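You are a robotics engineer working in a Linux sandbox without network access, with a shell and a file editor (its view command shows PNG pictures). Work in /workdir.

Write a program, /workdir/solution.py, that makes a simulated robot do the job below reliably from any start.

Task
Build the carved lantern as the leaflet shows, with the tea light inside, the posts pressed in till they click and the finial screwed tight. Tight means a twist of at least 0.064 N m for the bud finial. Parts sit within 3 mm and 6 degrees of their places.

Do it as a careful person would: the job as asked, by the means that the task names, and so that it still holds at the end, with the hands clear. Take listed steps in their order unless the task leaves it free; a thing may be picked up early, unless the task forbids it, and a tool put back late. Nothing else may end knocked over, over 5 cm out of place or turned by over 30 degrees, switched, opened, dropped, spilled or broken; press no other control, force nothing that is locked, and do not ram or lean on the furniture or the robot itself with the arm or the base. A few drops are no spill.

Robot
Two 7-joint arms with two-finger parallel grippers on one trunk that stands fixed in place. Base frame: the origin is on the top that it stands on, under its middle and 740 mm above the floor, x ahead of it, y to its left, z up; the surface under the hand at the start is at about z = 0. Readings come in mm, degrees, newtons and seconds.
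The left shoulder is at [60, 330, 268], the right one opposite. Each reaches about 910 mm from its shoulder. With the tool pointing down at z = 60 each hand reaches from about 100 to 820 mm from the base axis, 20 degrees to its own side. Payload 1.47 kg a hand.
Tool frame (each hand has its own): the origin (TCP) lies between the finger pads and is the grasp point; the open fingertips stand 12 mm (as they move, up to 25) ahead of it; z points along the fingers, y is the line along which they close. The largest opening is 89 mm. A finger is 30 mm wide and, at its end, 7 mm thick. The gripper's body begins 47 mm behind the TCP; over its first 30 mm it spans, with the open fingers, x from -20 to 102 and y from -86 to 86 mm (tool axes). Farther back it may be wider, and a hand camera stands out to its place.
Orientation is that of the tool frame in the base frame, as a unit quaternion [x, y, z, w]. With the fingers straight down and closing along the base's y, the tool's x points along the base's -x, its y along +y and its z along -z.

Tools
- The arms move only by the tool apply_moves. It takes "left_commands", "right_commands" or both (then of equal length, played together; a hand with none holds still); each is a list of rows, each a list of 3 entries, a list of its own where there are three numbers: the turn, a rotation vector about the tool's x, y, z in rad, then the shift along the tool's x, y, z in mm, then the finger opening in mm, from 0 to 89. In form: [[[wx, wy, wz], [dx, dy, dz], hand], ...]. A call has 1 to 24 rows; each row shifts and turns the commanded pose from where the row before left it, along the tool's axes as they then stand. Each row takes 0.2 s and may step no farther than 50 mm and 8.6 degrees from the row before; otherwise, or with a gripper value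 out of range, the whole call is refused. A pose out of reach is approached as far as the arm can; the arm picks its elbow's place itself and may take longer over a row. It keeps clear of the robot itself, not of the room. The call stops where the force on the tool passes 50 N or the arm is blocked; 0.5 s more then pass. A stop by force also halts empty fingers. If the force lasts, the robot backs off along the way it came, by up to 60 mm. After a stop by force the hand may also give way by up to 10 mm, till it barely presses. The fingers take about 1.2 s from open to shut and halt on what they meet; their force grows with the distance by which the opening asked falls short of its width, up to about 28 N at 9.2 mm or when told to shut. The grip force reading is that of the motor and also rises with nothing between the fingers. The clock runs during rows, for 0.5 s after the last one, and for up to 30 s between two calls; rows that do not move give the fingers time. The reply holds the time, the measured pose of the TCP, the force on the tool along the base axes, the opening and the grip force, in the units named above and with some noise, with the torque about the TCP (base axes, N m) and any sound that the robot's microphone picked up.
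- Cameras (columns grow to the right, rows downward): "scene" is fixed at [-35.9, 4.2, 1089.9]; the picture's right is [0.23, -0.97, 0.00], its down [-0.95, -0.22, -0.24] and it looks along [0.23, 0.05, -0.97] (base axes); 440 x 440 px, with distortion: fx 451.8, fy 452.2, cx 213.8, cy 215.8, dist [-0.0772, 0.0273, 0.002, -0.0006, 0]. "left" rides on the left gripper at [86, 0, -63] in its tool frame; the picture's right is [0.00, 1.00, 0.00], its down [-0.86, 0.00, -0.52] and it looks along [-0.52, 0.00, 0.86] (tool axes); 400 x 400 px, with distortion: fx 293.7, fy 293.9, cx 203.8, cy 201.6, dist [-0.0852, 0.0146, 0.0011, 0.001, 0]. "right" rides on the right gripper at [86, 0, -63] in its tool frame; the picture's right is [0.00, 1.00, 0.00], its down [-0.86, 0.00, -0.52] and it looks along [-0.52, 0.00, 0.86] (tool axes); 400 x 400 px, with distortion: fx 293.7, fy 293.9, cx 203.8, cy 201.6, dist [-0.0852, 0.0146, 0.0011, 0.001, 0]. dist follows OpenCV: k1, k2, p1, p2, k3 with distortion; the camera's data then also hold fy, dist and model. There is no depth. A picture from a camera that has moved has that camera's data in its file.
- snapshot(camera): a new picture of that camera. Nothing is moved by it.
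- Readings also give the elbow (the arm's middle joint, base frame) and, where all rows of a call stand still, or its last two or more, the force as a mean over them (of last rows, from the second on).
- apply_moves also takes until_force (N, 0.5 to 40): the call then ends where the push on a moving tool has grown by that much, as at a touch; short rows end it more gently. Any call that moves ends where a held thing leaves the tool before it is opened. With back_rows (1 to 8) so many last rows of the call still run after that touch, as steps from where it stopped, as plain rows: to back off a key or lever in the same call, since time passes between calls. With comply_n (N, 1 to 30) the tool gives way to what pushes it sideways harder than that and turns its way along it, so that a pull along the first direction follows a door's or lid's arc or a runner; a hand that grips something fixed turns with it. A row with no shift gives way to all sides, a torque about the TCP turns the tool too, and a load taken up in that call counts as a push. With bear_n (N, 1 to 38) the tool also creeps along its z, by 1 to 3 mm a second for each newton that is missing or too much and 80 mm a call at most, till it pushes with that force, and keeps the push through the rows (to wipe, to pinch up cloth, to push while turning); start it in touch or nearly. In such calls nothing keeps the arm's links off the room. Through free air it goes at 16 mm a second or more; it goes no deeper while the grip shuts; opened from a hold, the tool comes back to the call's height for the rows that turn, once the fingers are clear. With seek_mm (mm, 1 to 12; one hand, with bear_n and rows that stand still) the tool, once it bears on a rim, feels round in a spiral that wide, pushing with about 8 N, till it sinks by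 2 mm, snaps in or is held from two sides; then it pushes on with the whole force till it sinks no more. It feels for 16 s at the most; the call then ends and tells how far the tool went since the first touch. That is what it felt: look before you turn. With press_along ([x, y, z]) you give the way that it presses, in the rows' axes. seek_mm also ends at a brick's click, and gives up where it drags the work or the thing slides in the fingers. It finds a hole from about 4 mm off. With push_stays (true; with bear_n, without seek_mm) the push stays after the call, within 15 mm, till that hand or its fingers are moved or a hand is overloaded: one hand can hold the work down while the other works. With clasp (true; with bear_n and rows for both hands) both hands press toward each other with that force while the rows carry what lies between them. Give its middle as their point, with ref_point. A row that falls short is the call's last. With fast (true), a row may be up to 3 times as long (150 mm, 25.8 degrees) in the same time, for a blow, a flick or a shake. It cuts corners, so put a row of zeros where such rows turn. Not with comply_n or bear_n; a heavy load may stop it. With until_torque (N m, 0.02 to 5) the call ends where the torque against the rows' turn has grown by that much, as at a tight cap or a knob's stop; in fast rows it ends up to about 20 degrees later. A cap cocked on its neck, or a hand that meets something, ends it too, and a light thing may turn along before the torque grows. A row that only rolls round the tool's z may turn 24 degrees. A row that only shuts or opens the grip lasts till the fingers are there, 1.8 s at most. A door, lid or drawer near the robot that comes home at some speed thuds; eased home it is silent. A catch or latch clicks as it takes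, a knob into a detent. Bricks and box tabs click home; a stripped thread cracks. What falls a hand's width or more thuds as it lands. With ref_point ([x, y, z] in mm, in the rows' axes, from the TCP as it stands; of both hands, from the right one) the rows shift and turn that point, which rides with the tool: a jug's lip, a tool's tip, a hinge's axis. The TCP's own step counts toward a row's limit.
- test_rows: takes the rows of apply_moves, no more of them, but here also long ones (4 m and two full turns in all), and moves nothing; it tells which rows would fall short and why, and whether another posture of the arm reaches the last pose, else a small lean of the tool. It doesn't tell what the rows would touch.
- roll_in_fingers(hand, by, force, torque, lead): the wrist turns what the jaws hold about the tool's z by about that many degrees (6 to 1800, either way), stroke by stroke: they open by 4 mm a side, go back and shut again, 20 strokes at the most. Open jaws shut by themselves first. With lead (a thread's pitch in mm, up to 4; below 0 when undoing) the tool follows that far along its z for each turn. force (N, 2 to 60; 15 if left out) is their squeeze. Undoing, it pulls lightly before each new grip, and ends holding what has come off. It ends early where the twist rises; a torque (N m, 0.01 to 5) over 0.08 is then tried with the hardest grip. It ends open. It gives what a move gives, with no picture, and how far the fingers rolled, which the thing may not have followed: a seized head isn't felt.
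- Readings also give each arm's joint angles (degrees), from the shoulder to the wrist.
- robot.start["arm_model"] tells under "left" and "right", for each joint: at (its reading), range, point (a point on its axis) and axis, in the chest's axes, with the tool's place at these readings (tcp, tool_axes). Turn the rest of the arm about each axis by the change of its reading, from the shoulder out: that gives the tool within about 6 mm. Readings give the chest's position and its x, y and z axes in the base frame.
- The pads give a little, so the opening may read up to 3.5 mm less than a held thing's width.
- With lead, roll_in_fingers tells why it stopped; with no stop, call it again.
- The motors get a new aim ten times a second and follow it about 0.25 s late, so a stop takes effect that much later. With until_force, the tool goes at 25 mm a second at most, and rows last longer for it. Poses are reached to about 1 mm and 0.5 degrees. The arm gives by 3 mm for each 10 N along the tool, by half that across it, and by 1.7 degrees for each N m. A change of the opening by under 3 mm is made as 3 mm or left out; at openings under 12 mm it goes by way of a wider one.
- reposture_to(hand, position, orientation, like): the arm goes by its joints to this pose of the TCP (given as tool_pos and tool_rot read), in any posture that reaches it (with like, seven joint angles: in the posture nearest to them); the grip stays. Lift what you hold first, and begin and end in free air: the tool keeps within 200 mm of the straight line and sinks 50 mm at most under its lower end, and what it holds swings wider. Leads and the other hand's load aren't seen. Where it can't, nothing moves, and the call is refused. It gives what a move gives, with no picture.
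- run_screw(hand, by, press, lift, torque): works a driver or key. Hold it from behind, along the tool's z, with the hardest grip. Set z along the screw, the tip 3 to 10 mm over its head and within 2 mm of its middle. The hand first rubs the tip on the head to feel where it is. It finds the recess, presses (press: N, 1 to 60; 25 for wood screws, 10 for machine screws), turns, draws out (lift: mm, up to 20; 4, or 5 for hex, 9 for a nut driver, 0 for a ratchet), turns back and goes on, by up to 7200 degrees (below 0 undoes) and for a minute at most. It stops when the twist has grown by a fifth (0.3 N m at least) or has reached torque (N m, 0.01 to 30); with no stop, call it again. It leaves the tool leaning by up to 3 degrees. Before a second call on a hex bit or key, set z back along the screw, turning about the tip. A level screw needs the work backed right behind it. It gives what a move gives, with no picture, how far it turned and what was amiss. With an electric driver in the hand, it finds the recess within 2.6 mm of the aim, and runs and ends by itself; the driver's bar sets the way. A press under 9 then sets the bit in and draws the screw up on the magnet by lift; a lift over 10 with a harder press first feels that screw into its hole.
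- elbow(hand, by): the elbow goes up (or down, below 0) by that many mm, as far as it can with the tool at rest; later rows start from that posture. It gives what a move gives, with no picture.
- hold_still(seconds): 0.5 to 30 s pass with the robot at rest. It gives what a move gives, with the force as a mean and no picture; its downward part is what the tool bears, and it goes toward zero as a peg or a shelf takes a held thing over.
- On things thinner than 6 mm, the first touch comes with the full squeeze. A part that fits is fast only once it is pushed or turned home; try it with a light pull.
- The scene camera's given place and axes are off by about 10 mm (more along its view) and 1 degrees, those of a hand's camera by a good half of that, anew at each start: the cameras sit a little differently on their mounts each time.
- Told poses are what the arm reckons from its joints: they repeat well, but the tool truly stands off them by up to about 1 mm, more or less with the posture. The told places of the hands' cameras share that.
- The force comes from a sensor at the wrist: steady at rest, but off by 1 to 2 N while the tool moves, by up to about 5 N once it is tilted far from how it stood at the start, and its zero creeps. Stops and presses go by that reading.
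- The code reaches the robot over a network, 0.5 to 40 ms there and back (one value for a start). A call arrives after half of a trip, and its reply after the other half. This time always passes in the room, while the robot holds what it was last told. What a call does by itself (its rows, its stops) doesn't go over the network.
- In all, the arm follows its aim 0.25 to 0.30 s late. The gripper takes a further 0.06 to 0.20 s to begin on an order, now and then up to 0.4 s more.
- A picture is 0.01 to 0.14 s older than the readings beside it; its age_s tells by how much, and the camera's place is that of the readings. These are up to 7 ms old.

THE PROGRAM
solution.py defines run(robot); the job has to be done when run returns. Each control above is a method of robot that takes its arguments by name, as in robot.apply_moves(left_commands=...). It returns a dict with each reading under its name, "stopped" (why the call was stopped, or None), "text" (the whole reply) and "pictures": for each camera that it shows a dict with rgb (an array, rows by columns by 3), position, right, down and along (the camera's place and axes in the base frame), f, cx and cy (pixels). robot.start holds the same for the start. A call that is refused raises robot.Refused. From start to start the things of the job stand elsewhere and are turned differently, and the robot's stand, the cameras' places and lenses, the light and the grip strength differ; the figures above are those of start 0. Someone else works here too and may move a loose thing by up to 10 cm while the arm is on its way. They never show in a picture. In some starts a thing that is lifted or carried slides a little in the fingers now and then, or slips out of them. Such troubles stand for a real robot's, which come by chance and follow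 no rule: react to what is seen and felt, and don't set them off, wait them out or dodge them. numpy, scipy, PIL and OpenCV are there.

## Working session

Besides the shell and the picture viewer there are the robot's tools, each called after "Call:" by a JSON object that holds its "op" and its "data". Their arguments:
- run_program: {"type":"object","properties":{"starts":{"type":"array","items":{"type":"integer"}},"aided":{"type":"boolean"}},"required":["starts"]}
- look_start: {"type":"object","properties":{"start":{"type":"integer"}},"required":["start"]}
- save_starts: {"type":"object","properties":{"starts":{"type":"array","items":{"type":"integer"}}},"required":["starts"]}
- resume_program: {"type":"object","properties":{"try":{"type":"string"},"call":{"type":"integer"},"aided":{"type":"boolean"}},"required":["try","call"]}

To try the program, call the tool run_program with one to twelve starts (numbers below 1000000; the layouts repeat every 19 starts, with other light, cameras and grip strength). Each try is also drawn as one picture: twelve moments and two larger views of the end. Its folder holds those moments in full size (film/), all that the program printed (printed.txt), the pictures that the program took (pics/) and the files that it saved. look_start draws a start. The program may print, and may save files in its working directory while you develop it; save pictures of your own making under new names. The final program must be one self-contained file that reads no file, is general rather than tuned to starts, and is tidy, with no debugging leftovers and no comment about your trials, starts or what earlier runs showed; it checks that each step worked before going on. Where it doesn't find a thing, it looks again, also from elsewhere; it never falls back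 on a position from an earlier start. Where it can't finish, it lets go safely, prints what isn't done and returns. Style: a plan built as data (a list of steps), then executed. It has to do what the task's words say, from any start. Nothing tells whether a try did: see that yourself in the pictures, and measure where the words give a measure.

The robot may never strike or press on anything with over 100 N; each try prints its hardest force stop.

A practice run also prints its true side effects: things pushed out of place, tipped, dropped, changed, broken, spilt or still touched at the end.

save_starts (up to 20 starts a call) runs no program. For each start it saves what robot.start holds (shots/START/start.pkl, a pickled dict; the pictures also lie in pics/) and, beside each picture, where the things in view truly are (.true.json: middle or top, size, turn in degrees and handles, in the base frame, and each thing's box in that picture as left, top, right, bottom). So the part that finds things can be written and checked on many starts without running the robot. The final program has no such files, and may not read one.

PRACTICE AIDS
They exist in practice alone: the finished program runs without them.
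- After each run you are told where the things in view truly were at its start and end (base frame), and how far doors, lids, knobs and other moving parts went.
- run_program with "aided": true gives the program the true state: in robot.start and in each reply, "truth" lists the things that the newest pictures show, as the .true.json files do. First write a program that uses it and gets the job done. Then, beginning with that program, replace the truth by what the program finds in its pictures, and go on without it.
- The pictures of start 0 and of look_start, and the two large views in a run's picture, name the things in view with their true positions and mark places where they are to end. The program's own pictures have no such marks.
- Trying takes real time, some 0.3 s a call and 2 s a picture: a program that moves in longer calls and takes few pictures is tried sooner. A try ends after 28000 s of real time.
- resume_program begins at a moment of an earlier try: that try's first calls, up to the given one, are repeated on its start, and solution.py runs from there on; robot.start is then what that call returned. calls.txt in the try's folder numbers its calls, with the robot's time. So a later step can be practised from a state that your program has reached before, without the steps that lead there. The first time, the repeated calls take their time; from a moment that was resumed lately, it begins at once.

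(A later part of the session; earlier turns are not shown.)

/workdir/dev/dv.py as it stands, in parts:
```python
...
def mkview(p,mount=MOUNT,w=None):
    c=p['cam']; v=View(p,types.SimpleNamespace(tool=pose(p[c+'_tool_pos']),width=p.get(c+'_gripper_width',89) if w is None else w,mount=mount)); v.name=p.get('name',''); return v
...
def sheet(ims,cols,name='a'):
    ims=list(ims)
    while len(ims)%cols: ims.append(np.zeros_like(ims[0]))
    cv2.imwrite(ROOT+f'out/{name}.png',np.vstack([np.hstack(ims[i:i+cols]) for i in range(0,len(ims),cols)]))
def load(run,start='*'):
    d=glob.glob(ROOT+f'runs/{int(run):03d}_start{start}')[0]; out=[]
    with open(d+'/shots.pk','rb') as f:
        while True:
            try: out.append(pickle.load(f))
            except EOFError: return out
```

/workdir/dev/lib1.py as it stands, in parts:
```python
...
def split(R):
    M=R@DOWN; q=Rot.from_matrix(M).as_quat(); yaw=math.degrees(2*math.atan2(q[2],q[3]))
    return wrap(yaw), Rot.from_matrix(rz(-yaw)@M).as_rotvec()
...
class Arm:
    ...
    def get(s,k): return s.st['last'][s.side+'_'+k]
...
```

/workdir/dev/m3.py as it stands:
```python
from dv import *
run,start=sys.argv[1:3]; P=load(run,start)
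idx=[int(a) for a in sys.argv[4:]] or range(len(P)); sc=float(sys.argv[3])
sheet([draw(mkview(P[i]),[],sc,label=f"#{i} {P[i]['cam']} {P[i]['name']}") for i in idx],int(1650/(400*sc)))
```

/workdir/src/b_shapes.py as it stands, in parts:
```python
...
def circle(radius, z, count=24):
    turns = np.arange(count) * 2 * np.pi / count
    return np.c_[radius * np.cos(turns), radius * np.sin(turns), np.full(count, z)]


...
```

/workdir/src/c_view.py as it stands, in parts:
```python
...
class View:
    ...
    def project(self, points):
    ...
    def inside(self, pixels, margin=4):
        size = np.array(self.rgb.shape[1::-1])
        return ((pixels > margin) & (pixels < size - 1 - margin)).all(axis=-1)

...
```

Call:
{"op": "run_program", "data": {"starts": [2,3,4]}}

```text
start 2: the program ran to its end; ended at 147 s after 102 calls; force stops 0; side effects: none; picture: runs/019_start2/film.png
truly, at the start (base frame, mm): lantern base middle [272.0, 55.0, 13.0], turned -81.0 degrees; brass candle cup middle [423.0, 84.0, 9.0], turned -39.0 degrees; pierced panel middle [231.0, -140.0, 57.0], turned -90.0 degrees; pierced panel middle [283.0, -140.0, 57.0], turned -90.0 degrees; pierced panel middle [335.0, -140.0, 57.0], turned -90.0 degrees; pierced panel middle [387.0, -140.0, 57.0], turned -90.0 degrees; top frame middle [269.0, -311.0, 7.0], turned 63.0 degrees; lantern roof middle [225.0, 281.0, 39.0], turned 164.0 degrees; grooved post middle [231.0, 160.0, 74.0], turned -90.0 degrees; grooved post middle [283.0, 160.0, 74.0], turned -90.0 degrees; grooved post middle [335.0, 160.0, 74.0], turned -90.0 degrees; grooved post middle [387.0, 160.0, 74.0], turned -90.0 degrees; bud finial middle [409.0, 375.0, 15.0], turned -63.0 degrees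; carved lantern leaflet middle [583.0, 20.0, 133.0], turned -90.0 degrees
truly, at the end (base frame, mm): lantern base middle [272.0, 55.0, 13.0], turned -81.0 degrees; brass candle cup middle [273.0, 55.0, 29.0], turned -59.0 degrees; battery tea light middle [88.0, 31.0, 19.0], turned -46.0 degrees; pierced panel middle [231.0, -140.0, 57.0], turned -90.0 degrees; pierced panel middle [283.0, -140.0, 57.0], turned -90.0 degrees; pierced panel middle [335.0, -140.0, 57.0], turned -90.0 degrees; pierced panel middle [387.0, -140.0, 57.0], turned -90.0 degrees; top frame middle [269.0, -311.0, 7.0], turned 63.0 degrees; lantern roof middle [225.0, 281.0, 39.0], turned 164.0 degrees; grooved post middle [231.0, 160.0, 74.0], turned -90.0 degrees; grooved post middle [283.0, 160.0, 74.0], turned -90.0 degrees; grooved post middle [335.0, 160.0, 74.0], turned -90.0 degrees; grooved post middle [387.0, 160.0, 74.0], turned -90.0 degrees; bud finial middle [409.0, 375.0, 15.0], turned -63.0 degrees; round petal middle [224.0, 548.0, 10.0], turned 101.0 degrees; round petal middle [289.0, 548.0, 10.0], turned 101.0 degrees
! c101 s2 put the tea light in t: there is no way to carry the tea light
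! c101 s2 put the tea light in t: there is no way to carry the tea light
! c101 s2 put the tea light in t: there is no way to carry the tea light
STOPPED c101 s2 put the tea light in t: there is no way to carry the tea light

start 3: the program crashed; ended at 124 s after 87 calls; force stops 0; side effects: none; picture: runs/019_start3/film.png
truly, at the start (base frame, mm): lantern base middle [277.0, 125.0, 13.0], turned -109.0 degrees; brass candle cup middle [422.0, 120.0, 9.0], turned -28.0 degrees; battery tea light middle [494.0, 148.0, 19.0], turned 104.0 degrees; pierced panel middle [281.0, -40.0, 57.0], turned -90.0 degrees; pierced panel middle [333.0, -40.0, 57.0], turned -90.0 degrees; pierced panel middle [385.0, -40.0, 57.0], turned -90.0 degrees; pierced panel middle [437.0, -40.0, 57.0], turned -90.0 degrees; top frame middle [429.0, -179.0, 7.0], turned 19.0 degrees; lantern roof middle [296.0, 413.0, 39.0], turned -118.0 degrees; grooved post middle [281.0, 260.0, 74.0], turned -90.0 degrees; grooved post middle [333.0, 260.0, 74.0], turned -90.0 degrees; grooved post middle [385.0, 260.0, 74.0], turned -90.0 degrees; grooved post middle [437.0, 260.0, 74.0], turned -90.0 degrees; bud finial middle [442.0, 479.0, 15.0], turned -77.0 degrees; carved lantern leaflet middle [633.0, 120.0, 133.0], turned -90.0 degrees
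truly, at the end (base frame, mm): lantern base middle [277.0, 125.0, 13.0], turned -109.0 degrees; brass candle cup middle [422.0, 120.0, 9.0], turned -28.0 degrees; battery tea light middle [494.0, 148.0, 19.0], turned 104.0 degrees; pierced panel middle [281.0, -40.0, 57.0], turned -90.0 degrees; pierced panel middle [333.0, -40.0, 57.0], turned -90.0 degrees; pierced panel middle [385.0, -40.0, 57.0], turned -90.0 degrees; pierced panel middle [437.0, -40.0, 57.0], turned -90.0 degrees; top frame middle [429.0, -179.0, 7.0], turned 19.0 degrees; lantern roof middle [296.0, 413.0, 39.0], turned -118.0 degrees; grooved post middle [281.0, 260.0, 74.0], turned -90.0 degrees; grooved post middle [333.0, 260.0, 74.0], turned -90.0 degrees; grooved post middle [385.0, 260.0, 74.0], turned -90.0 degrees; grooved post middle [437.0, 260.0, 74.0], turned -90.0 degrees; bud finial middle [442.0, 479.0, 15.0], turned -77.0 degrees; round petal middle [274.0, 588.0, 10.0], turned 97.0 degrees; round petal middle [274.0, 648.0, 10.0], turned 101.0 degrees
! c79 s1 put the cup in the bas: the right hand did not get to where it was sent (out of reach)
! c81 s1 put the cup in the bas: the right hand did not get to where it was sent (out of reach)
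! c83 s1 put the cup in the bas: the right hand did not get to where it was sent (out of reach)
STOPPED c85 s1 put the cup in the bas: the right hand did not get to where it was sent (out of reach)
Traceback (most recent call last):
  File "solution.py", line 1428, in run
    try: job.withdraw()
         ~~~~~~~~~~~~^^
  File "solution.py", line 1314, in withdraw
    self.park(hand)
    ~~~~~~~~~^^^^^^
  File "solution.py", line 837, in park
    hand.go(tool_at(spot, hand.outward(spot)), HIGH)
    ~~~~~~~^^^^^^^^^^^^^^^^^^^^^^^^^^^^^^^^^^^^^^^^^
  File "solution.py", line 570, in go
    self.move(self.route(goal, height))
    ~~~~~~~~~^^^^^^^^^^^^^^^^^^^^^^^^^^
  File "solution.py", line 528, in move
    raise Failed(f"the {self.side} hand did not get to where it was sent ({stopped or 'out of reach'})")
<run_path>.Failed: the right hand did not get to where it was sent (out of reach)

start 4: the program ran to its end; ended at 181 s after 122 calls; force stops 0; side effects: none; picture: runs/019_start4/film.png
truly, at the start (base frame, mm): lantern base middle [309.0, -1.0, 13.0], turned -74.0 degrees; brass candle cup middle [357.0, 315.0, 9.0], turned -135.0 degrees; battery tea light middle [438.0, -24.0, 19.0], turned -123.0 degrees; pierced panel middle [231.0, -140.0, 57.0], turned -90.0 degrees; pierced panel middle [283.0, -140.0, 57.0], turned -90.0 degrees; pierced panel middle [335.0, -140.0, 57.0], turned -90.0 degrees; pierced panel middle [387.0, -140.0, 57.0], turned -90.0 degrees; top frame middle [362.0, -316.0, 7.0], turned -122.0 degrees; lantern roof middle [217.0, 291.0, 39.0], turned -100.0 degrees; grooved post middle [231.0, 160.0, 74.0], turned -90.0 degrees; grooved post middle [283.0, 160.0, 74.0], turned -90.0 degrees; grooved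 post middle [335.0, 160.0, 74.0], turned -90.0 degrees; grooved post middle [387.0, 160.0, 74.0], turned -90.0 degrees; bud finial middle [437.0, 109.0, 15.0], turned 61.0 degrees; carved lantern leaflet middle [585.0, -62.0, 133.0], turned -90.0 degrees; round petal middle [419.0, 488.0, 10.0], turned 89.0 degrees
truly, at the end (base frame, mm): lantern base middle [309.0, -1.0, 13.0], turned -74.0 degrees; brass candle cup middle [309.0, -1.0, 29.0], turned -179.0 degrees; battery tea light middle [309.0, -1.0, 49.0], turned -17.0 degrees; pierced panel middle [231.0, -140.0, 57.0], turned -90.0 degrees; pierced panel middle [283.0, -140.0, 57.0], turned -90.0 degrees; pierced panel middle [335.0, -140.0, 57.0], turned -90.0 degrees; pierced panel middle [387.0, -140.0, 57.0], turned -90.0 degrees; top frame middle [362.0, -316.0, 7.0], turned -122.0 degrees; lantern roof middle [217.0, 291.0, 39.0], turned -100.0 degrees; grooved post middle [231.0, 160.0, 74.0], turned -90.0 degrees; grooved post middle [283.0, 160.0, 74.0], turned -90.0 degrees; grooved post middle [335.0, 160.0, 74.0], turned -90.0 degrees; grooved post middle [387.0, 160.0, 74.0], turned -90.0 degrees; bud finial middle [437.0, 109.0, 15.0], turned 61.0 degrees; round petal middle [224.0, 548.0, 10.0], turned 101.0 degrees; round petal middle [289.0, 548.0, 10.0], turned 101.0 degrees
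! c121 s3 stand the finial up, o: there is no way to carry the finial
! c121 s3 stand the finial up, o: there is no way to carry the finial
! c121 s3 stand the finial up, o: there is no way to carry the finial
STOPPED c121 s3 stand the finial up, o: there is no way to carry the finial
```

```bash
cd /workdir && grep -h "^find\|^choose\|RISE\|^offer\|^  at" runs/019_start2/log.txt | cut -c1-170; echo; tail -22 runs/019_start3/log.txt | cut -c1-330; echo; grep -h "^find\|^choose\|RISE" runs/019_start4/log.txt | cut -c1-170; cat dev/overview.py; ls shots
```

```text
find base [264.26  53.41   0.     0.     0.     9.25] 0.98 3.58 0.0
find top frame [ 279.87 -310.18    0.      0.      0.     63.99] 0.69 0.51 0.0
find roof [216.04 275.17   0.     0.     0.    73.75] 0.73 1.1 0.0
find panel rack [ 315.51 -131.58    0.      0.      0.      1.13] 0.67 0.74 0.3
find post rack [301.46 158.39   0.     0.     0.    -0.16] 0.6 0.43 0.0
find top frame [ 270.08 -310.4     0.      0.      0.     63.41] 0.87 1.68 0.0
find roof [223.53 281.02   0.     0.     0.    73.71] 0.81 1.62 0.0
find panel rack [ 309.43 -139.04    0.      0.      0.     -0.17] 0.9 1.82 0.54
find post rack [308.94 161.39   0.     0.     0.     0.09] 0.71 0.84 0.0
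find cup [422.47  83.96   0.     0.     0.     0.  ] 0.99 3.95 0.0
find tea light [88.01 31.76  0.    0.    0.    0.  ] 0.88 1.58 0.0
find finial [420.14 354.93  14.5  -47.56 -80.59 -47.56] 0.88 1.71 0.36
choose cup left 4.69 [438. -34. -11.] [346. -52. -14.]
offer (0, 0)
  at [ 0.4   0.53 -0.17  0.03 -0.08 -0.05]
  at [ 0.4   0.53 -0.17  0.03 -0.08 -0.05]
  at [ 0.4   0.53 -0.17  0.03 -0.08 -0.05]
  at [ 0.4   0.53 -0.17  0.03 -0.08 -0.05]
  at [ 0.49  0.56 -0.17  0.03 -0.08 -0.05]
RISE cup 0.4769229923461573

find tea light [493.27 147.99   0.     0.     0.     0.  ] 0.96 3.78 0.0
find finial [446.51 457.24  14.5  -57.69 -75.94 -57.69] 0.94 2.06 0.25
77 t101.2 apply r [366.6 188.7 187.5] y-5.2 [-0.01 30.77] F[-0.2, 0.0, 0.0] T[0.0, -0.02, 0.0] w88.7 g0.1 J7 -95.6 el347  
== state 77 next 1
===== 1 put the cup in the base
78 t106.1 apply r [365.9 188.8 299.6] y-5.2 [ 0.1  30.78] F[-0.2, -0.2, -0.1] T[0.03, -0.01, -0.02] w88.7 g0.0 J7 -101.9 el382  ['right hand out of reach, approached as far as the arm can: row 4 (row 4: the arm is stretched; short by 31.0 mm and 0.0 degrees)']
79 t107.0 apply r [367.4 189.3 297.9] y-5.7 [ 0.09 30.78] F[-0.2, -0.1, 0.0] T[0.01, -0.02, -0.01] w88.7 g0.0 J7 -101.7 el382  ['right hand out of reach, approached as far as the arm can: row 1 (row 1: the arm is stretched; short by 26.0 mm and 7.0 degrees)']
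Trying again to put the cup in the base: the right hand did not get to where it was sent (out of reach).
! c79 s1 put the cup in the bas: the right hand did not get to where it was sent (out of reach)
80 t111.5 apply r [366.2 189.1 302. ] y-5.7 [ 0.21 30.67] F[0.0, -0.3, -0.3] T[0.04, 0.02, -0.03] w88.7 g0.0 J7 -101.2 el384  ['right hand out of reach, approached as far as the arm can: row 1 (row 1: the arm is stretched; short by 28.0 mm and 0.0 degrees)']
81 t112.2 apply r [367.3 189.5 301.8] y-5.8 [ 0.3  30.68] F[-0.2, -0.1, -0.1] T[0.02, -0.02, -0.01] w88.7 g0.0 J7 -101.3 el384  ['right hand out of reach, approached as far as the arm can: row 1 (row 1: the arm is stretched; short by 25.0 mm and 7.0 degrees)']
Trying again to put the cup in the base: the right hand did not get to where it was sent (out of reach).
! c81 s1 put the cup in the bas: the right hand did not get to where it was sent (out of reach)
82 t116.6 apply r [366.6 189.1 304.7] y-5.8 [ 0.42 30.57] F[-0.4, -0.2, 0.0] T[0.03, -0.04, -0.02] w88.7 g0.0 J7 -101.3 el385  ['right hand out of reach, approached as far as the arm can: row 1 (row 1: the arm is stretched; short by 26.0 mm and 0.0 degrees)']
83 t117.4 apply r [367.9 189.7 303.4] y-6.3 [ 0.41 30.57] F[-0.2, -0.1, -0.1] T[0.01, -0.02, -0.01] w88.7 g0.0 J7 -101.0 el384  ['right hand out of reach, approached as far as the arm can: row 1 (row 1: the arm is stretched; short by 25.0 mm and 7.0 degrees)']
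Trying again to put the cup in the base: the right hand did not get to where it was sent (out of reach).
! c83 s1 put the cup in the bas: the right hand did not get to where it was sent (out of reach)
84 t121.7 apply r [366.7 189.2 305.4] y-6.3 [ 0.4  30.68] F[-0.1, -0.1, -0.1] T[0.01, -0.01, -0.01] w88.7 g0.0 J7 -100.8 el385  ['right hand out of reach, approached as far as the arm can: row 1 (row 1: the arm is stretched; short by 24.0 mm and 0.0 degrees)']
85 t122.5 apply r [368.  189.5 305.1] y-6.4 [ 0.49 30.58] F[-0.2, 0.1, 0.0] T[-0.01, -0.04, 0.01] w88.7 g0.1 J7 -100.9 el385  ['right hand out of reach, approached as far as the arm can: row 1 (row 1: the arm is stretched; short by 25.0 mm and 7.0 degrees)']
STOPPED c85 s1 put the cup in the bas: the right hand did not get to where it was sent (out of reach)
86 t123.3 apply r [367.6 188.8 306.2] y-6.3 [ 0.41 30.57] F[-0.2, 0.1, -0.1] T[-0.01, -0.02, 0.0] w88.7 g0.1 J7 -100.8 el386  ['right hand out of reach, approached as far as the arm can: row 1 (row 1: the arm is stretched; short by 23.0 mm and 0.0 degrees)']
87 t124.1 apply r [367.8 189.8 306.2] y-6.8 [ 0.4  30.57] F[-0.1, 0.0, 0.0] T[0.0, -0.02, 0.01] w88.7 g0.0 J7 -100.4 el385  ['right hand out of reach, approached as far as the arm can: row 1 (row 1: the arm is stretched; short by 25.0 mm and 7.0 degrees)']

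find base [301.95   5.7    0.     0.     0.    15.7 ] 0.98 3.13 0.0
find top frame [ 360.23 -306.43    0.      0.      0.     57.09] 1.0 2.4 0.0
find roof [217.32 296.82   0.     0.     0.    80.05] 0.53 0.32 0.0
find panel rack [ 302.24 -133.56    0.      0.      0.     -0.77] 0.73 0.96 0.34
find post rack [305.95 167.88   0.     0.     0.    -0.62] 0.71 0.74 0.0
find top frame [ 362.88 -314.79    0.      0.      0.     57.57] 0.99 3.04 0.0
find roof [216.52 291.44   0.     0.     0.    79.69] 0.82 1.3 0.0
find panel rack [ 309.07 -138.62    0.      0.      0.     -0.21] 0.81 1.6 0.47
find post rack [309.12 162.48   0.     0.     0.    -0.02] 0.73 1.04 0.0
find cup [356.48 315.05   0.     0.     0.     0.  ] 0.94 2.69 0.0
find tea light [438.54 -21.52   0.     0.     0.     0.  ] 0.95 3.32 0.0
find finial [448.49 131.19  14.5   47.6  -80.57  47.6 ] 0.96 4.71 1.37
choose cup left 4.43 [297.  -3.   3.] [413. -53.   9.]
RISE cup 0.022984889671981534
choose tea light left 5.16 [ 517.  -43. -107.] [413. -53.   9.]
RISE tea light 0.8423285567720029
import pickle, json, numpy as np, cv2
ims=[]
for s in range(19):
    d=pickle.load(open(f'shots/{s}/start.pkl','rb'))
    im=d['pictures']['scene']['rgb'][:,:,::-1].copy()
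    cv2.putText(im,str(s),(5,430),0,1,(0,255,255),2)
    ims.append(im)
    print('----',s,d['left_tool_pos'],d['right_tool_pos'],d['pictures']['scene']['position'],d['pictures']['scene']['right'], d['pictures']['scene']['f'],d['pictures']['left']['f'],d['pictures']['right']['f'], d['chest position'])
    seen={}
    for c in ('scene','left','right'):
        for t in json.load(open(f'shots/{s}/pics/000_{c}.true.json'))['things']:
            seen[(t['name'],tuple(t['centre']))]=t
    for k,t in sorted(seen.items()):
        print('  ',t['name'],t['centre'],t['size'],t['yaw'],t['tilt'])
ims.append(np.zeros_like(ims[0]))
for k in range(0,20,6):
    sub=ims[k:k+6]
    while len(sub)<6: sub.append(np.zeros_like(ims[0]))
    cv2.imwrite(f'out/ov{k//6}.png',np.vstack([np.hstack(sub[:3]),np.hstack(sub[3:])]))
0
1
10
11
12
13
14
15
16
17
18
2
3
4
5
6
7
8
9
```

```bash
cd /workdir/dev && python3 m3.py 19 2 1.0 0 1 2 3 4 5 6 7 && cp ../out/a.png ../out/b.png
```

```text
(no output)
```

View /workdir/out/b.png

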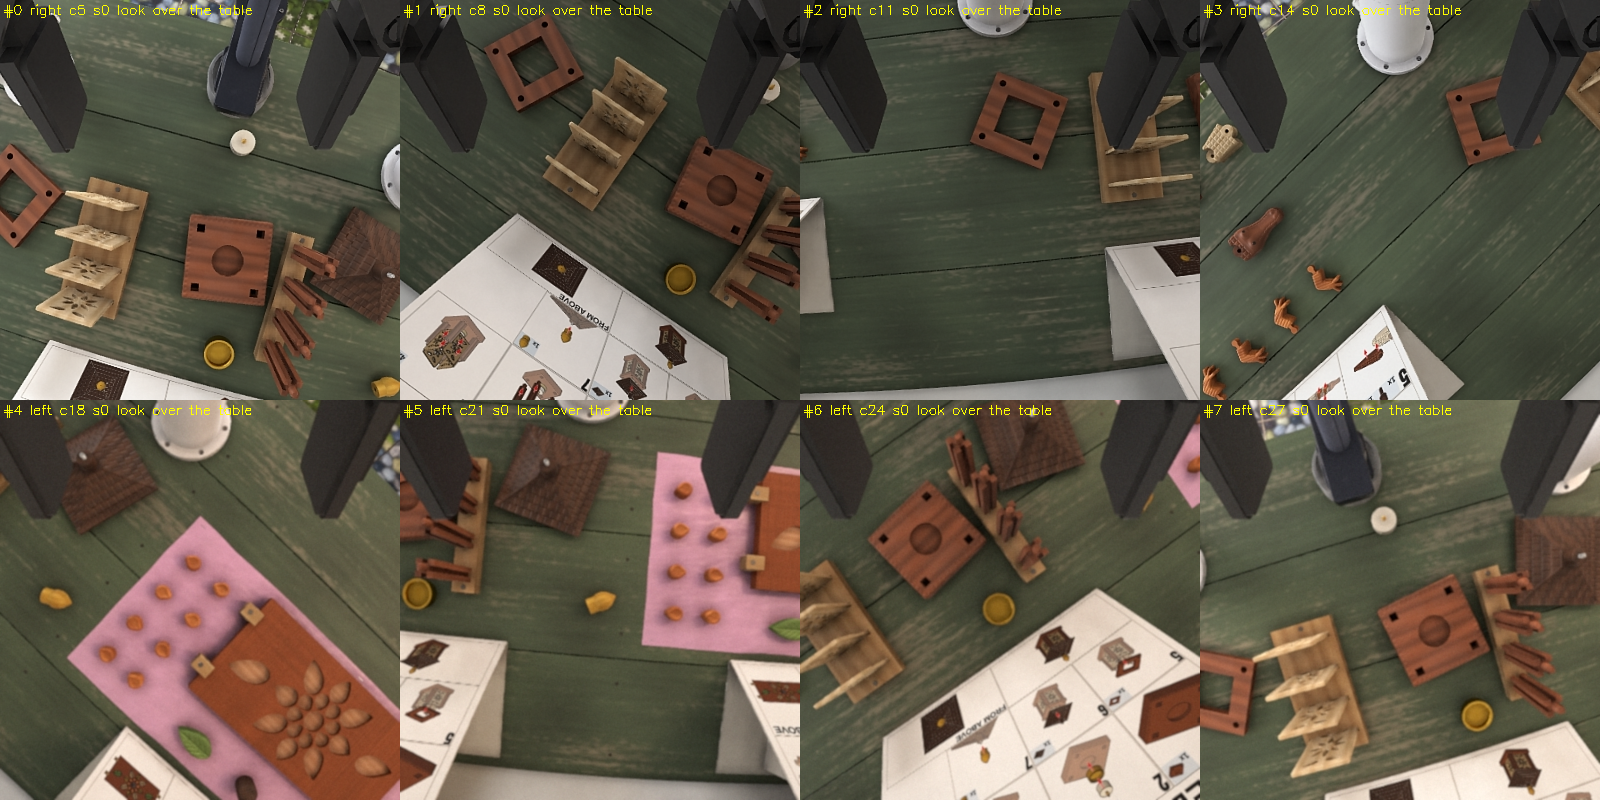

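```bash
cd /workdir/dev && cat > lay.py <<'EOF'
import json, numpy as np
def layout(s):
    seen={}
    for c in ('scene','left','right'):
        for t in json.load(open(f'/workdir/shots/{s}/pics/000_{c}.true.json'))['things']: seen[(t['name'],tuple(t['centre']))]=t
    out={}
    for (n,c),t in sorted(seen.items()): out.setdefault(n.split()[-1] if 'leaflet' not in n or 'carved' in n else 'other',[]).append(t)
    return out
if __name__=='__main__':
    for s in range(19):
        o=layout(s); f=lambda n:' '.join(f"{t['centre'][0]:.0f},{t['centre'][1]:.0f}"+(f"/{t['yaw']:.0f}" if n in('finial','base') else '') for t in o.get(n,[])[:1]) or '??'
        print(s,*[f"{n[:4]} {f(n):13s}" for n in ('base','cup','light','finial','roof','frame','post','panel','leaflet')],[len(o.get(n,[])) for n in ('post','panel')])
EOF
python3 lay.py; cat ik.py
cat > t5.py <<'EOF'
from dv import *
ims=[]
def show(p,mount):
    v=mkview(p,mount); im=cv2.resize(np.clip(v.rgb[:,:,::-1]*1.5,0,255).astype(np.uint8),(800,800),interpolation=cv2.INTER_CUBIC)
    for z in range(0,400,50):
        q=v.project(circle(25,z,24))*2+.5
        cv2.polylines(im,[q.astype(np.int32)],True,(0,255,0),1)
    q=v.project(circle(50,0,24))*2+.5; cv2.polylines(im,[q.astype(np.int32)],True,(0,255,255),1)
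    return im[::-1,::-1]
P=load(19,2); M={p['cam']:p['mount'] for p in P}
ims=[show(P[i],M[P[i]['cam']]) for i in (0,7)]
P=load(17,26); ims.append(show(P[2],P[2]['mount']))
P=load(19,4); M={p['cam']:p['mount'] for p in P}
best=sorted(P,key=lambda p:-sum(mkview(p).inside(mkview(p).project(np.array([[0,0,z] for z in range(0,400,20)],float)))))[0]; ims.append(show(best,M[best['cam']]))
sheet(ims,2)
EOF
python3 t5.py
```

```text
0 base 181,128/-74   cup 329,161       ligh 365,75        fini 364,318/167   roof 222,464       fram 302,-229      post 181,260       pane 181,-40       leaf 531,106       [4, 4]
1 base 247,23/31     cup 388,67        ligh 119,-81       fini 528,303/155   roof 302,308       fram 217,-318      post 231,160       pane 231,-140      leaf 551,33        [4, 4]
2 base 272,55/-81    cup 423,84        ligh ??            fini 409,375/-63   roof 225,281       fram 269,-311      post 231,160       pane 231,-140      leaf 583,20        [4, 4]
3 base 277,125/-109  cup 422,120       ligh 494,148       fini 442,479/-77   roof 296,413       fram 429,-179      post 281,260       pane 281,-40       leaf 633,120       [4, 4]
4 base 309,-1/-74    cup 357,315       ligh 438,-24       fini 437,109/61    roof 217,291       fram 362,-316      post 231,160       pane 231,-140      leaf 585,-62       [4, 4]
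5 base 228,-28/10    cup 453,-9        ligh 180,-179      fini 361,-66/-17   roof 362,250       fram 221,-362      post 281,110       pane 281,-190      leaf 614,-19       [4, 4]
6 base 272,19/-125   cup 416,43        ligh 451,-68       fini 119,94/137    roof 254,347       fram 432,-294      post 231,160       pane 231,-140      leaf 583,20        [4, 4]
7 base 244,18/-91    cup 411,61        ligh 433,-9        fini 434,254/-38   roof 278,316       fram 272,-317      post 231,160       pane 231,-140      leaf 583,20        [4, 4]
8 base 239,-116/148  cup 426,95        ligh 340,-456      fini 431,217/12    roof 249,174       fram 198,-440      post 281,10        pane 281,-290      leaf 633,-130      [4, 4]
9 base 294,63/-89    cup 130,-80       ligh 406,49        fini 166,2/95      roof 345,331       fram 372,-333      post 231,160       pane 231,-140      leaf 573,-37       [4, 4]
10 base 228,-11/65    cup 548,266       ligh 386,-358      fini 448,-83/-20   roof 229,303       fram 196,-359      post 281,110       pane 281,-190      leaf 630,5         [4, 4]
11 base 232,-10/-178  cup 420,-11       ligh 493,92        fini 470,189/28    roof 274,297       fram 383,-449      post 281,110       pane 281,-190      leaf 633,-30       [4, 4]
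12 base 248,25/-157   cup 374,225       ligh 165,-151      fini 447,333/59    roof 228,353       fram 429,-302      post 231,160       pane 231,-140      leaf 575,47        [4, 4]
13 base 293,79/92     cup 477,37        ligh 137,84        fini 406,71/-73    roof 254,380       fram 392,-266      post 281,210       pane 281,-90       leaf 632,58        [4, 4]
14 base 290,-15/-118  cup 432,55        ligh 456,-40       fini 444,200/133   roof 248,263       fram 455,-450      post 281,110       pane 281,-190      leaf 633,-30       [4, 4]
15 base 358,86/-97    cup 134,67        ligh 453,-217      fini 201,158/58    roof 245,408       fram 322,-298      post 281,210       pane 281,-90       leaf 626,73        [4, 4]
16 base 265,-226/-107 cup 435,-220      ligh 170,-60       fini 487,99/-167   roof 346,72        fram 138,-488      post 281,-90       pane 281,-390      leaf ??            [4, 4]
17 base 206,16/46     cup 410,-234      ligh 299,218       fini 534,276/-104  roof 234,344       fram 315,-362      post 231,160       pane 231,-140      leaf 580,-40       [4, 4]
18 base 199,-89/-23   cup 345,-54       ligh 470,-341      fini 140,167/162   roof 357,190       fram 265,-406      post 281,60        pane 281,-240      leaf 621,-117      [4, 4]
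import pickle, numpy as np, sys
from scipy.spatial.transform import Rotation as Rot
from scipy.optimize import minimize, least_squares
from lib1 import *
d=pickle.load(open('../shots/0/start.pkl','rb'))
def fk(m,q):
    R=np.eye(3); t=np.zeros(3); pts=[]
    for a,p,dq in zip(np.array(m['axis']),np.array(m['point']),np.radians(q-np.array(m['at']))):
        pts.append(R@p+t); Q=Rot.from_rotvec(a*dq).as_matrix(); t=R@(p-Q@p)+t; R=R@Q
    off=np.array([0,0,268.])
    return R@m['tcp']+t+off, R@np.array(m['tool_axes']).T, np.array(pts)+off
if __name__=='__main__':
  m=d['arm_model']['left']; rng=np.random.default_rng(0); lim=np.array(m['range'])
  for r,z in ((139,112),(139,200),(139,290),(162,75),(162,200),(176,27),(176,200),(200,112),(240,112),(240,290)):
    P=np.array([60+r,330,z]); best=[]
    for k in range(12):
        q0=np.array([0,-50,0,160,0,50,0])+rng.normal(size=7)*[60,20,60,10,40,20,40]; q0=np.clip(q0,lim[:,0]+3,lim[:,1]-3)
        def res(q):
            p,R,pts=fk(m,q); return np.r_[p-P,200*Rot.from_matrix(R.T@rz(180)@DOWN).as_rotvec(),0.002*(600-pts[3,2])]
        s=least_squares(res,q0,bounds=(lim[:,0]+2,lim[:,1]-2),max_nfev=60)
        if np.abs(s.fun[:6]).max()<0.5: best.append((fk(m,s.x)[2][3,2],s.x))
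    best.sort(key=lambda b:-b[0]); print(r,z,[(round(b[0]),np.round(b[1])) for b in best[:2]])
```

View /workdir/out/a.png

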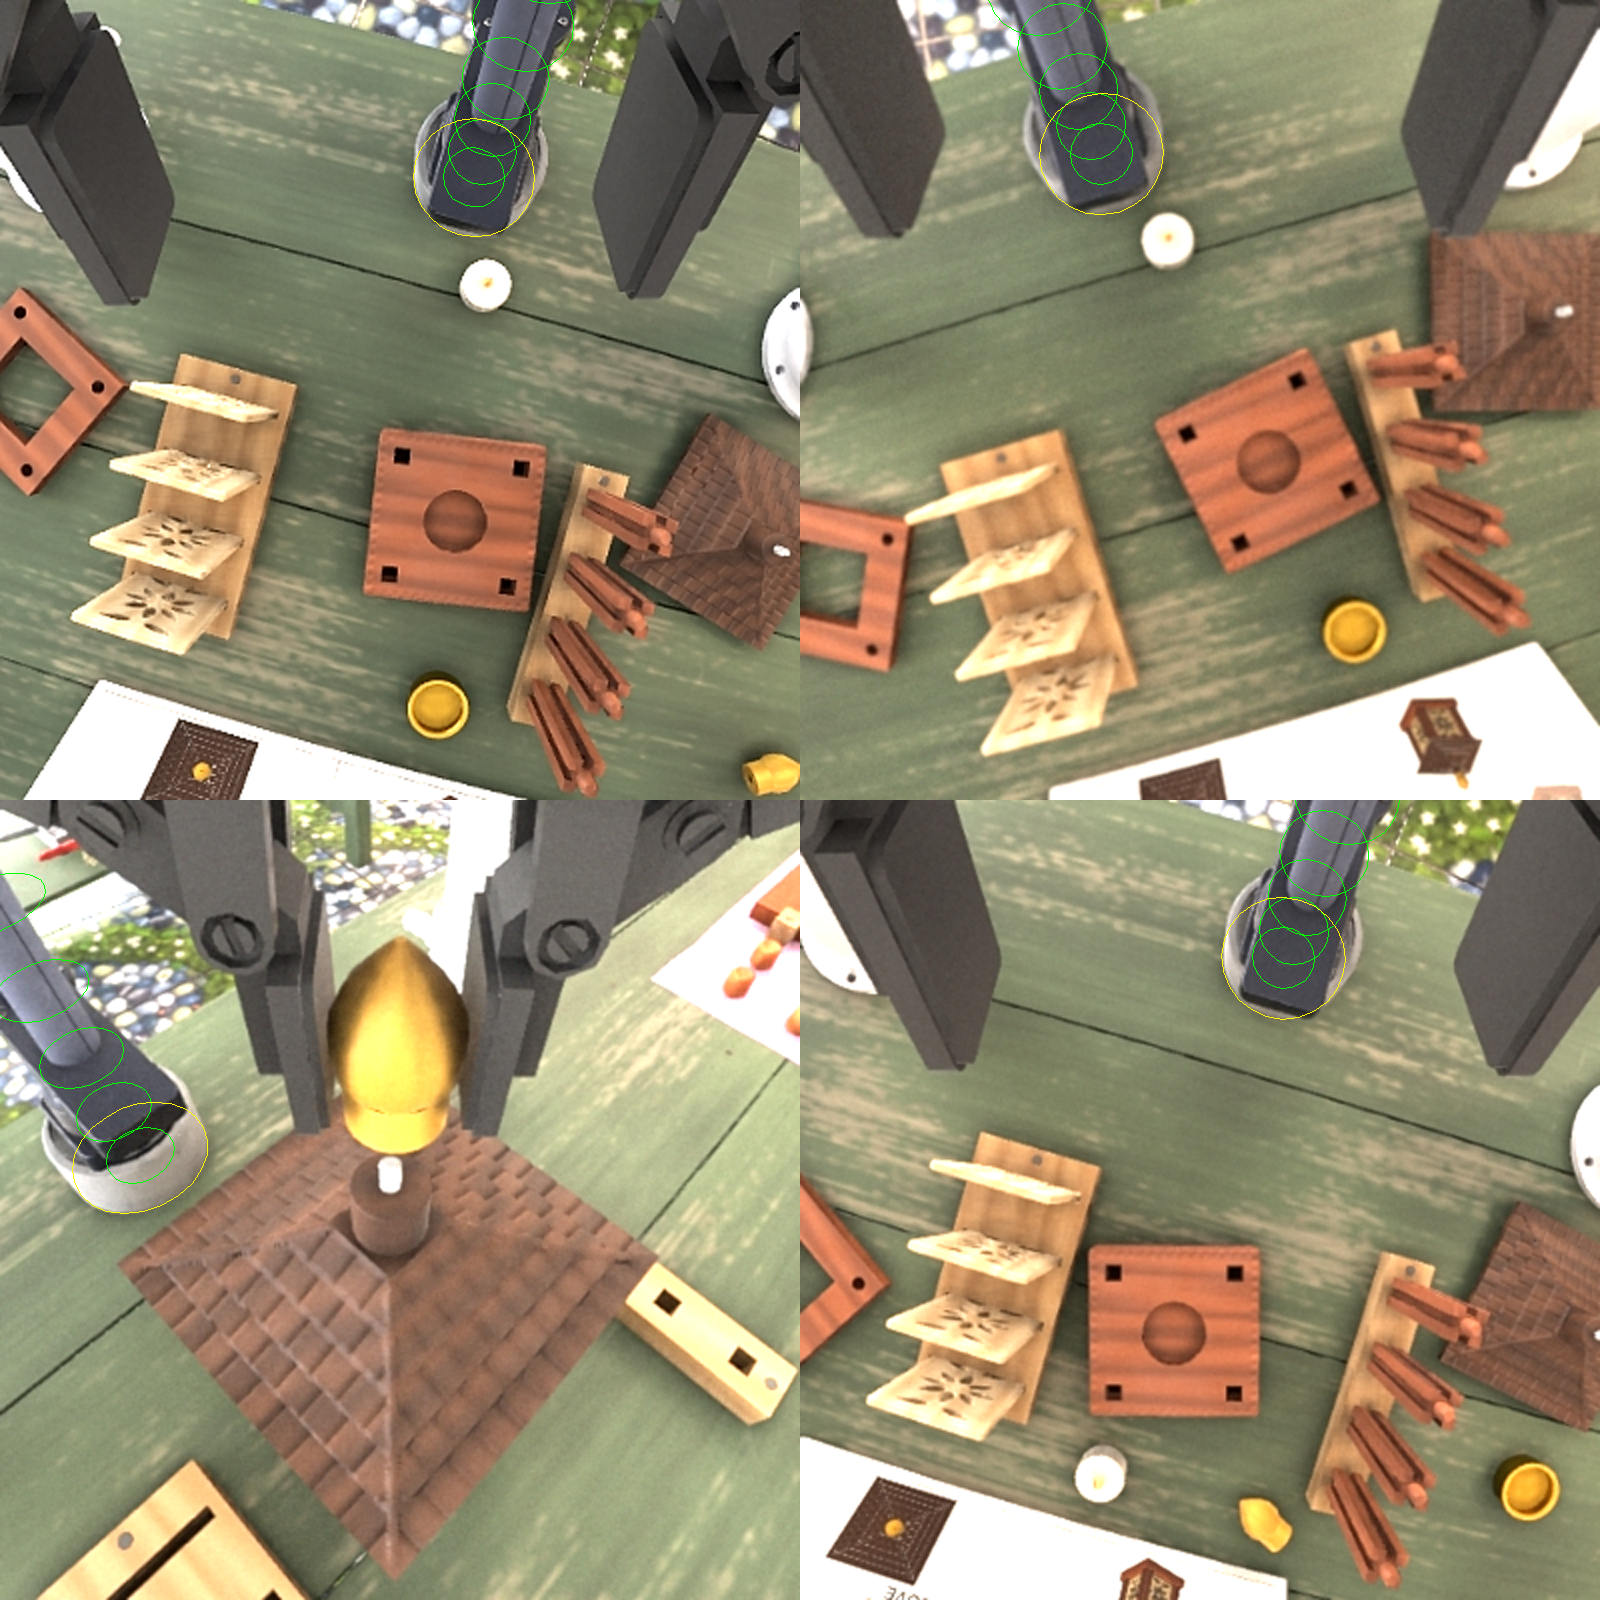

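```bash
cd /workdir
cd dev && python3 - <<'EOF'
from lay import *
import pickle,glob
for s in (2,3,4,0):
    o=layout(s); print(s,[(t['centre'],t['size'],t['yaw']) for t in o['leaflet']+o.get('other',[])], [(t['centre'],t['size'],t['yaw'],t['tilt']) for t in o['finial']])
for s in (2,3,4):
    f=sorted(glob.glob(f'/workdir/runs/019_start{s}/state_*.pk'))[0]; st=pickle.load(open(f,'rb')); L=st['leaflets']
    y=np.arange(-230,231)*3; print(s,[(int(a),int(b)) for a,b in zip(y[::12],L[::12])],len(st['spots']))
EOF
```

```text
2 [([583.0, 20.0, 133.0], [420.0, 193.0, 265.0], -90.0)] [([409.0, 375.0, 15.0], [29.0, 29.0, 45.0], -63.0, 90)]
3 [([633.0, 120.0, 133.0], [420.0, 193.0, 265.0], -90.0)] [([442.0, 479.0, 15.0], [29.0, 29.0, 45.0], -77.0, 90)]
4 [([585.0, -62.0, 133.0], [420.0, 193.0, 265.0], -90.0)] [([437.0, 109.0, 15.0], [29.0, 29.0, 45.0], 61.0, 90)]
0 [([531.0, 106.0, 133.0], [420.0, 193.0, 265.0], -89.0)] [([364.0, 318.0, 15.0], [29.0, 29.0, 45.0], 167.0, 90)]
2 [(-690, 363), (-654, 363), (-618, 699), (-582, 699), (-546, 699), (-510, 699), (-474, 699), (-438, 699), (-402, 699), (-366, 699), (-330, 699), (-294, 699), (-258, 696), (-222, 696), (-186, 486), (-150, 486), (-114, 486), (-78, 486), (-42, 486), (-6, 486), (30, 486), (66, 486), (102, 486), (138, 486), (174, 486), (210, 486), (246, 486), (282, 699), (318, 699), (354, 699), (390, 699), (426, 699), (462, 699), (498, 699), (534, 699), (570, 489), (606, 486), (642, 486), (678, 486)] 112
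3 [(-690, 411), (-654, 411), (-618, 411), (-582, 411), (-546, 411), (-510, 717), (-474, 717), (-438, 717), (-402, 717), (-366, 717), (-330, 717), (-294, 717), (-258, 717), (-222, 717), (-186, 717), (-150, 717), (-114, 540), (-78, 537), (-42, 537), (-6, 537), (30, 537), (66, 537), (102, 537), (138, 537), (174, 537), (210, 537), (246, 537), (282, 537), (318, 537), (354, 717), (390, 717), (426, 717), (462, 717), (498, 717), (534, 717), (570, 717), (606, 717), (642, 717), (678, 717)] 152
4 [(-690, 363), (-654, 363), (-618, 702), (-582, 702), (-546, 699), (-510, 699), (-474, 699), (-438, 702), (-402, 702), (-366, 702), (-330, 702), (-294, 489), (-258, 489), (-222, 489), (-186, 489), (-150, 489), (-114, 489), (-78, 489), (-42, 489), (-6, 489), (30, 489), (66, 489), (102, 489), (138, 489), (174, 699), (210, 699), (246, 699), (282, 699), (318, 699), (354, 699), (390, 699), (426, 699), (462, 699), (498, 699), (534, 699), (570, 489), (606, 486), (642, 486), (678, 486)] 110
```

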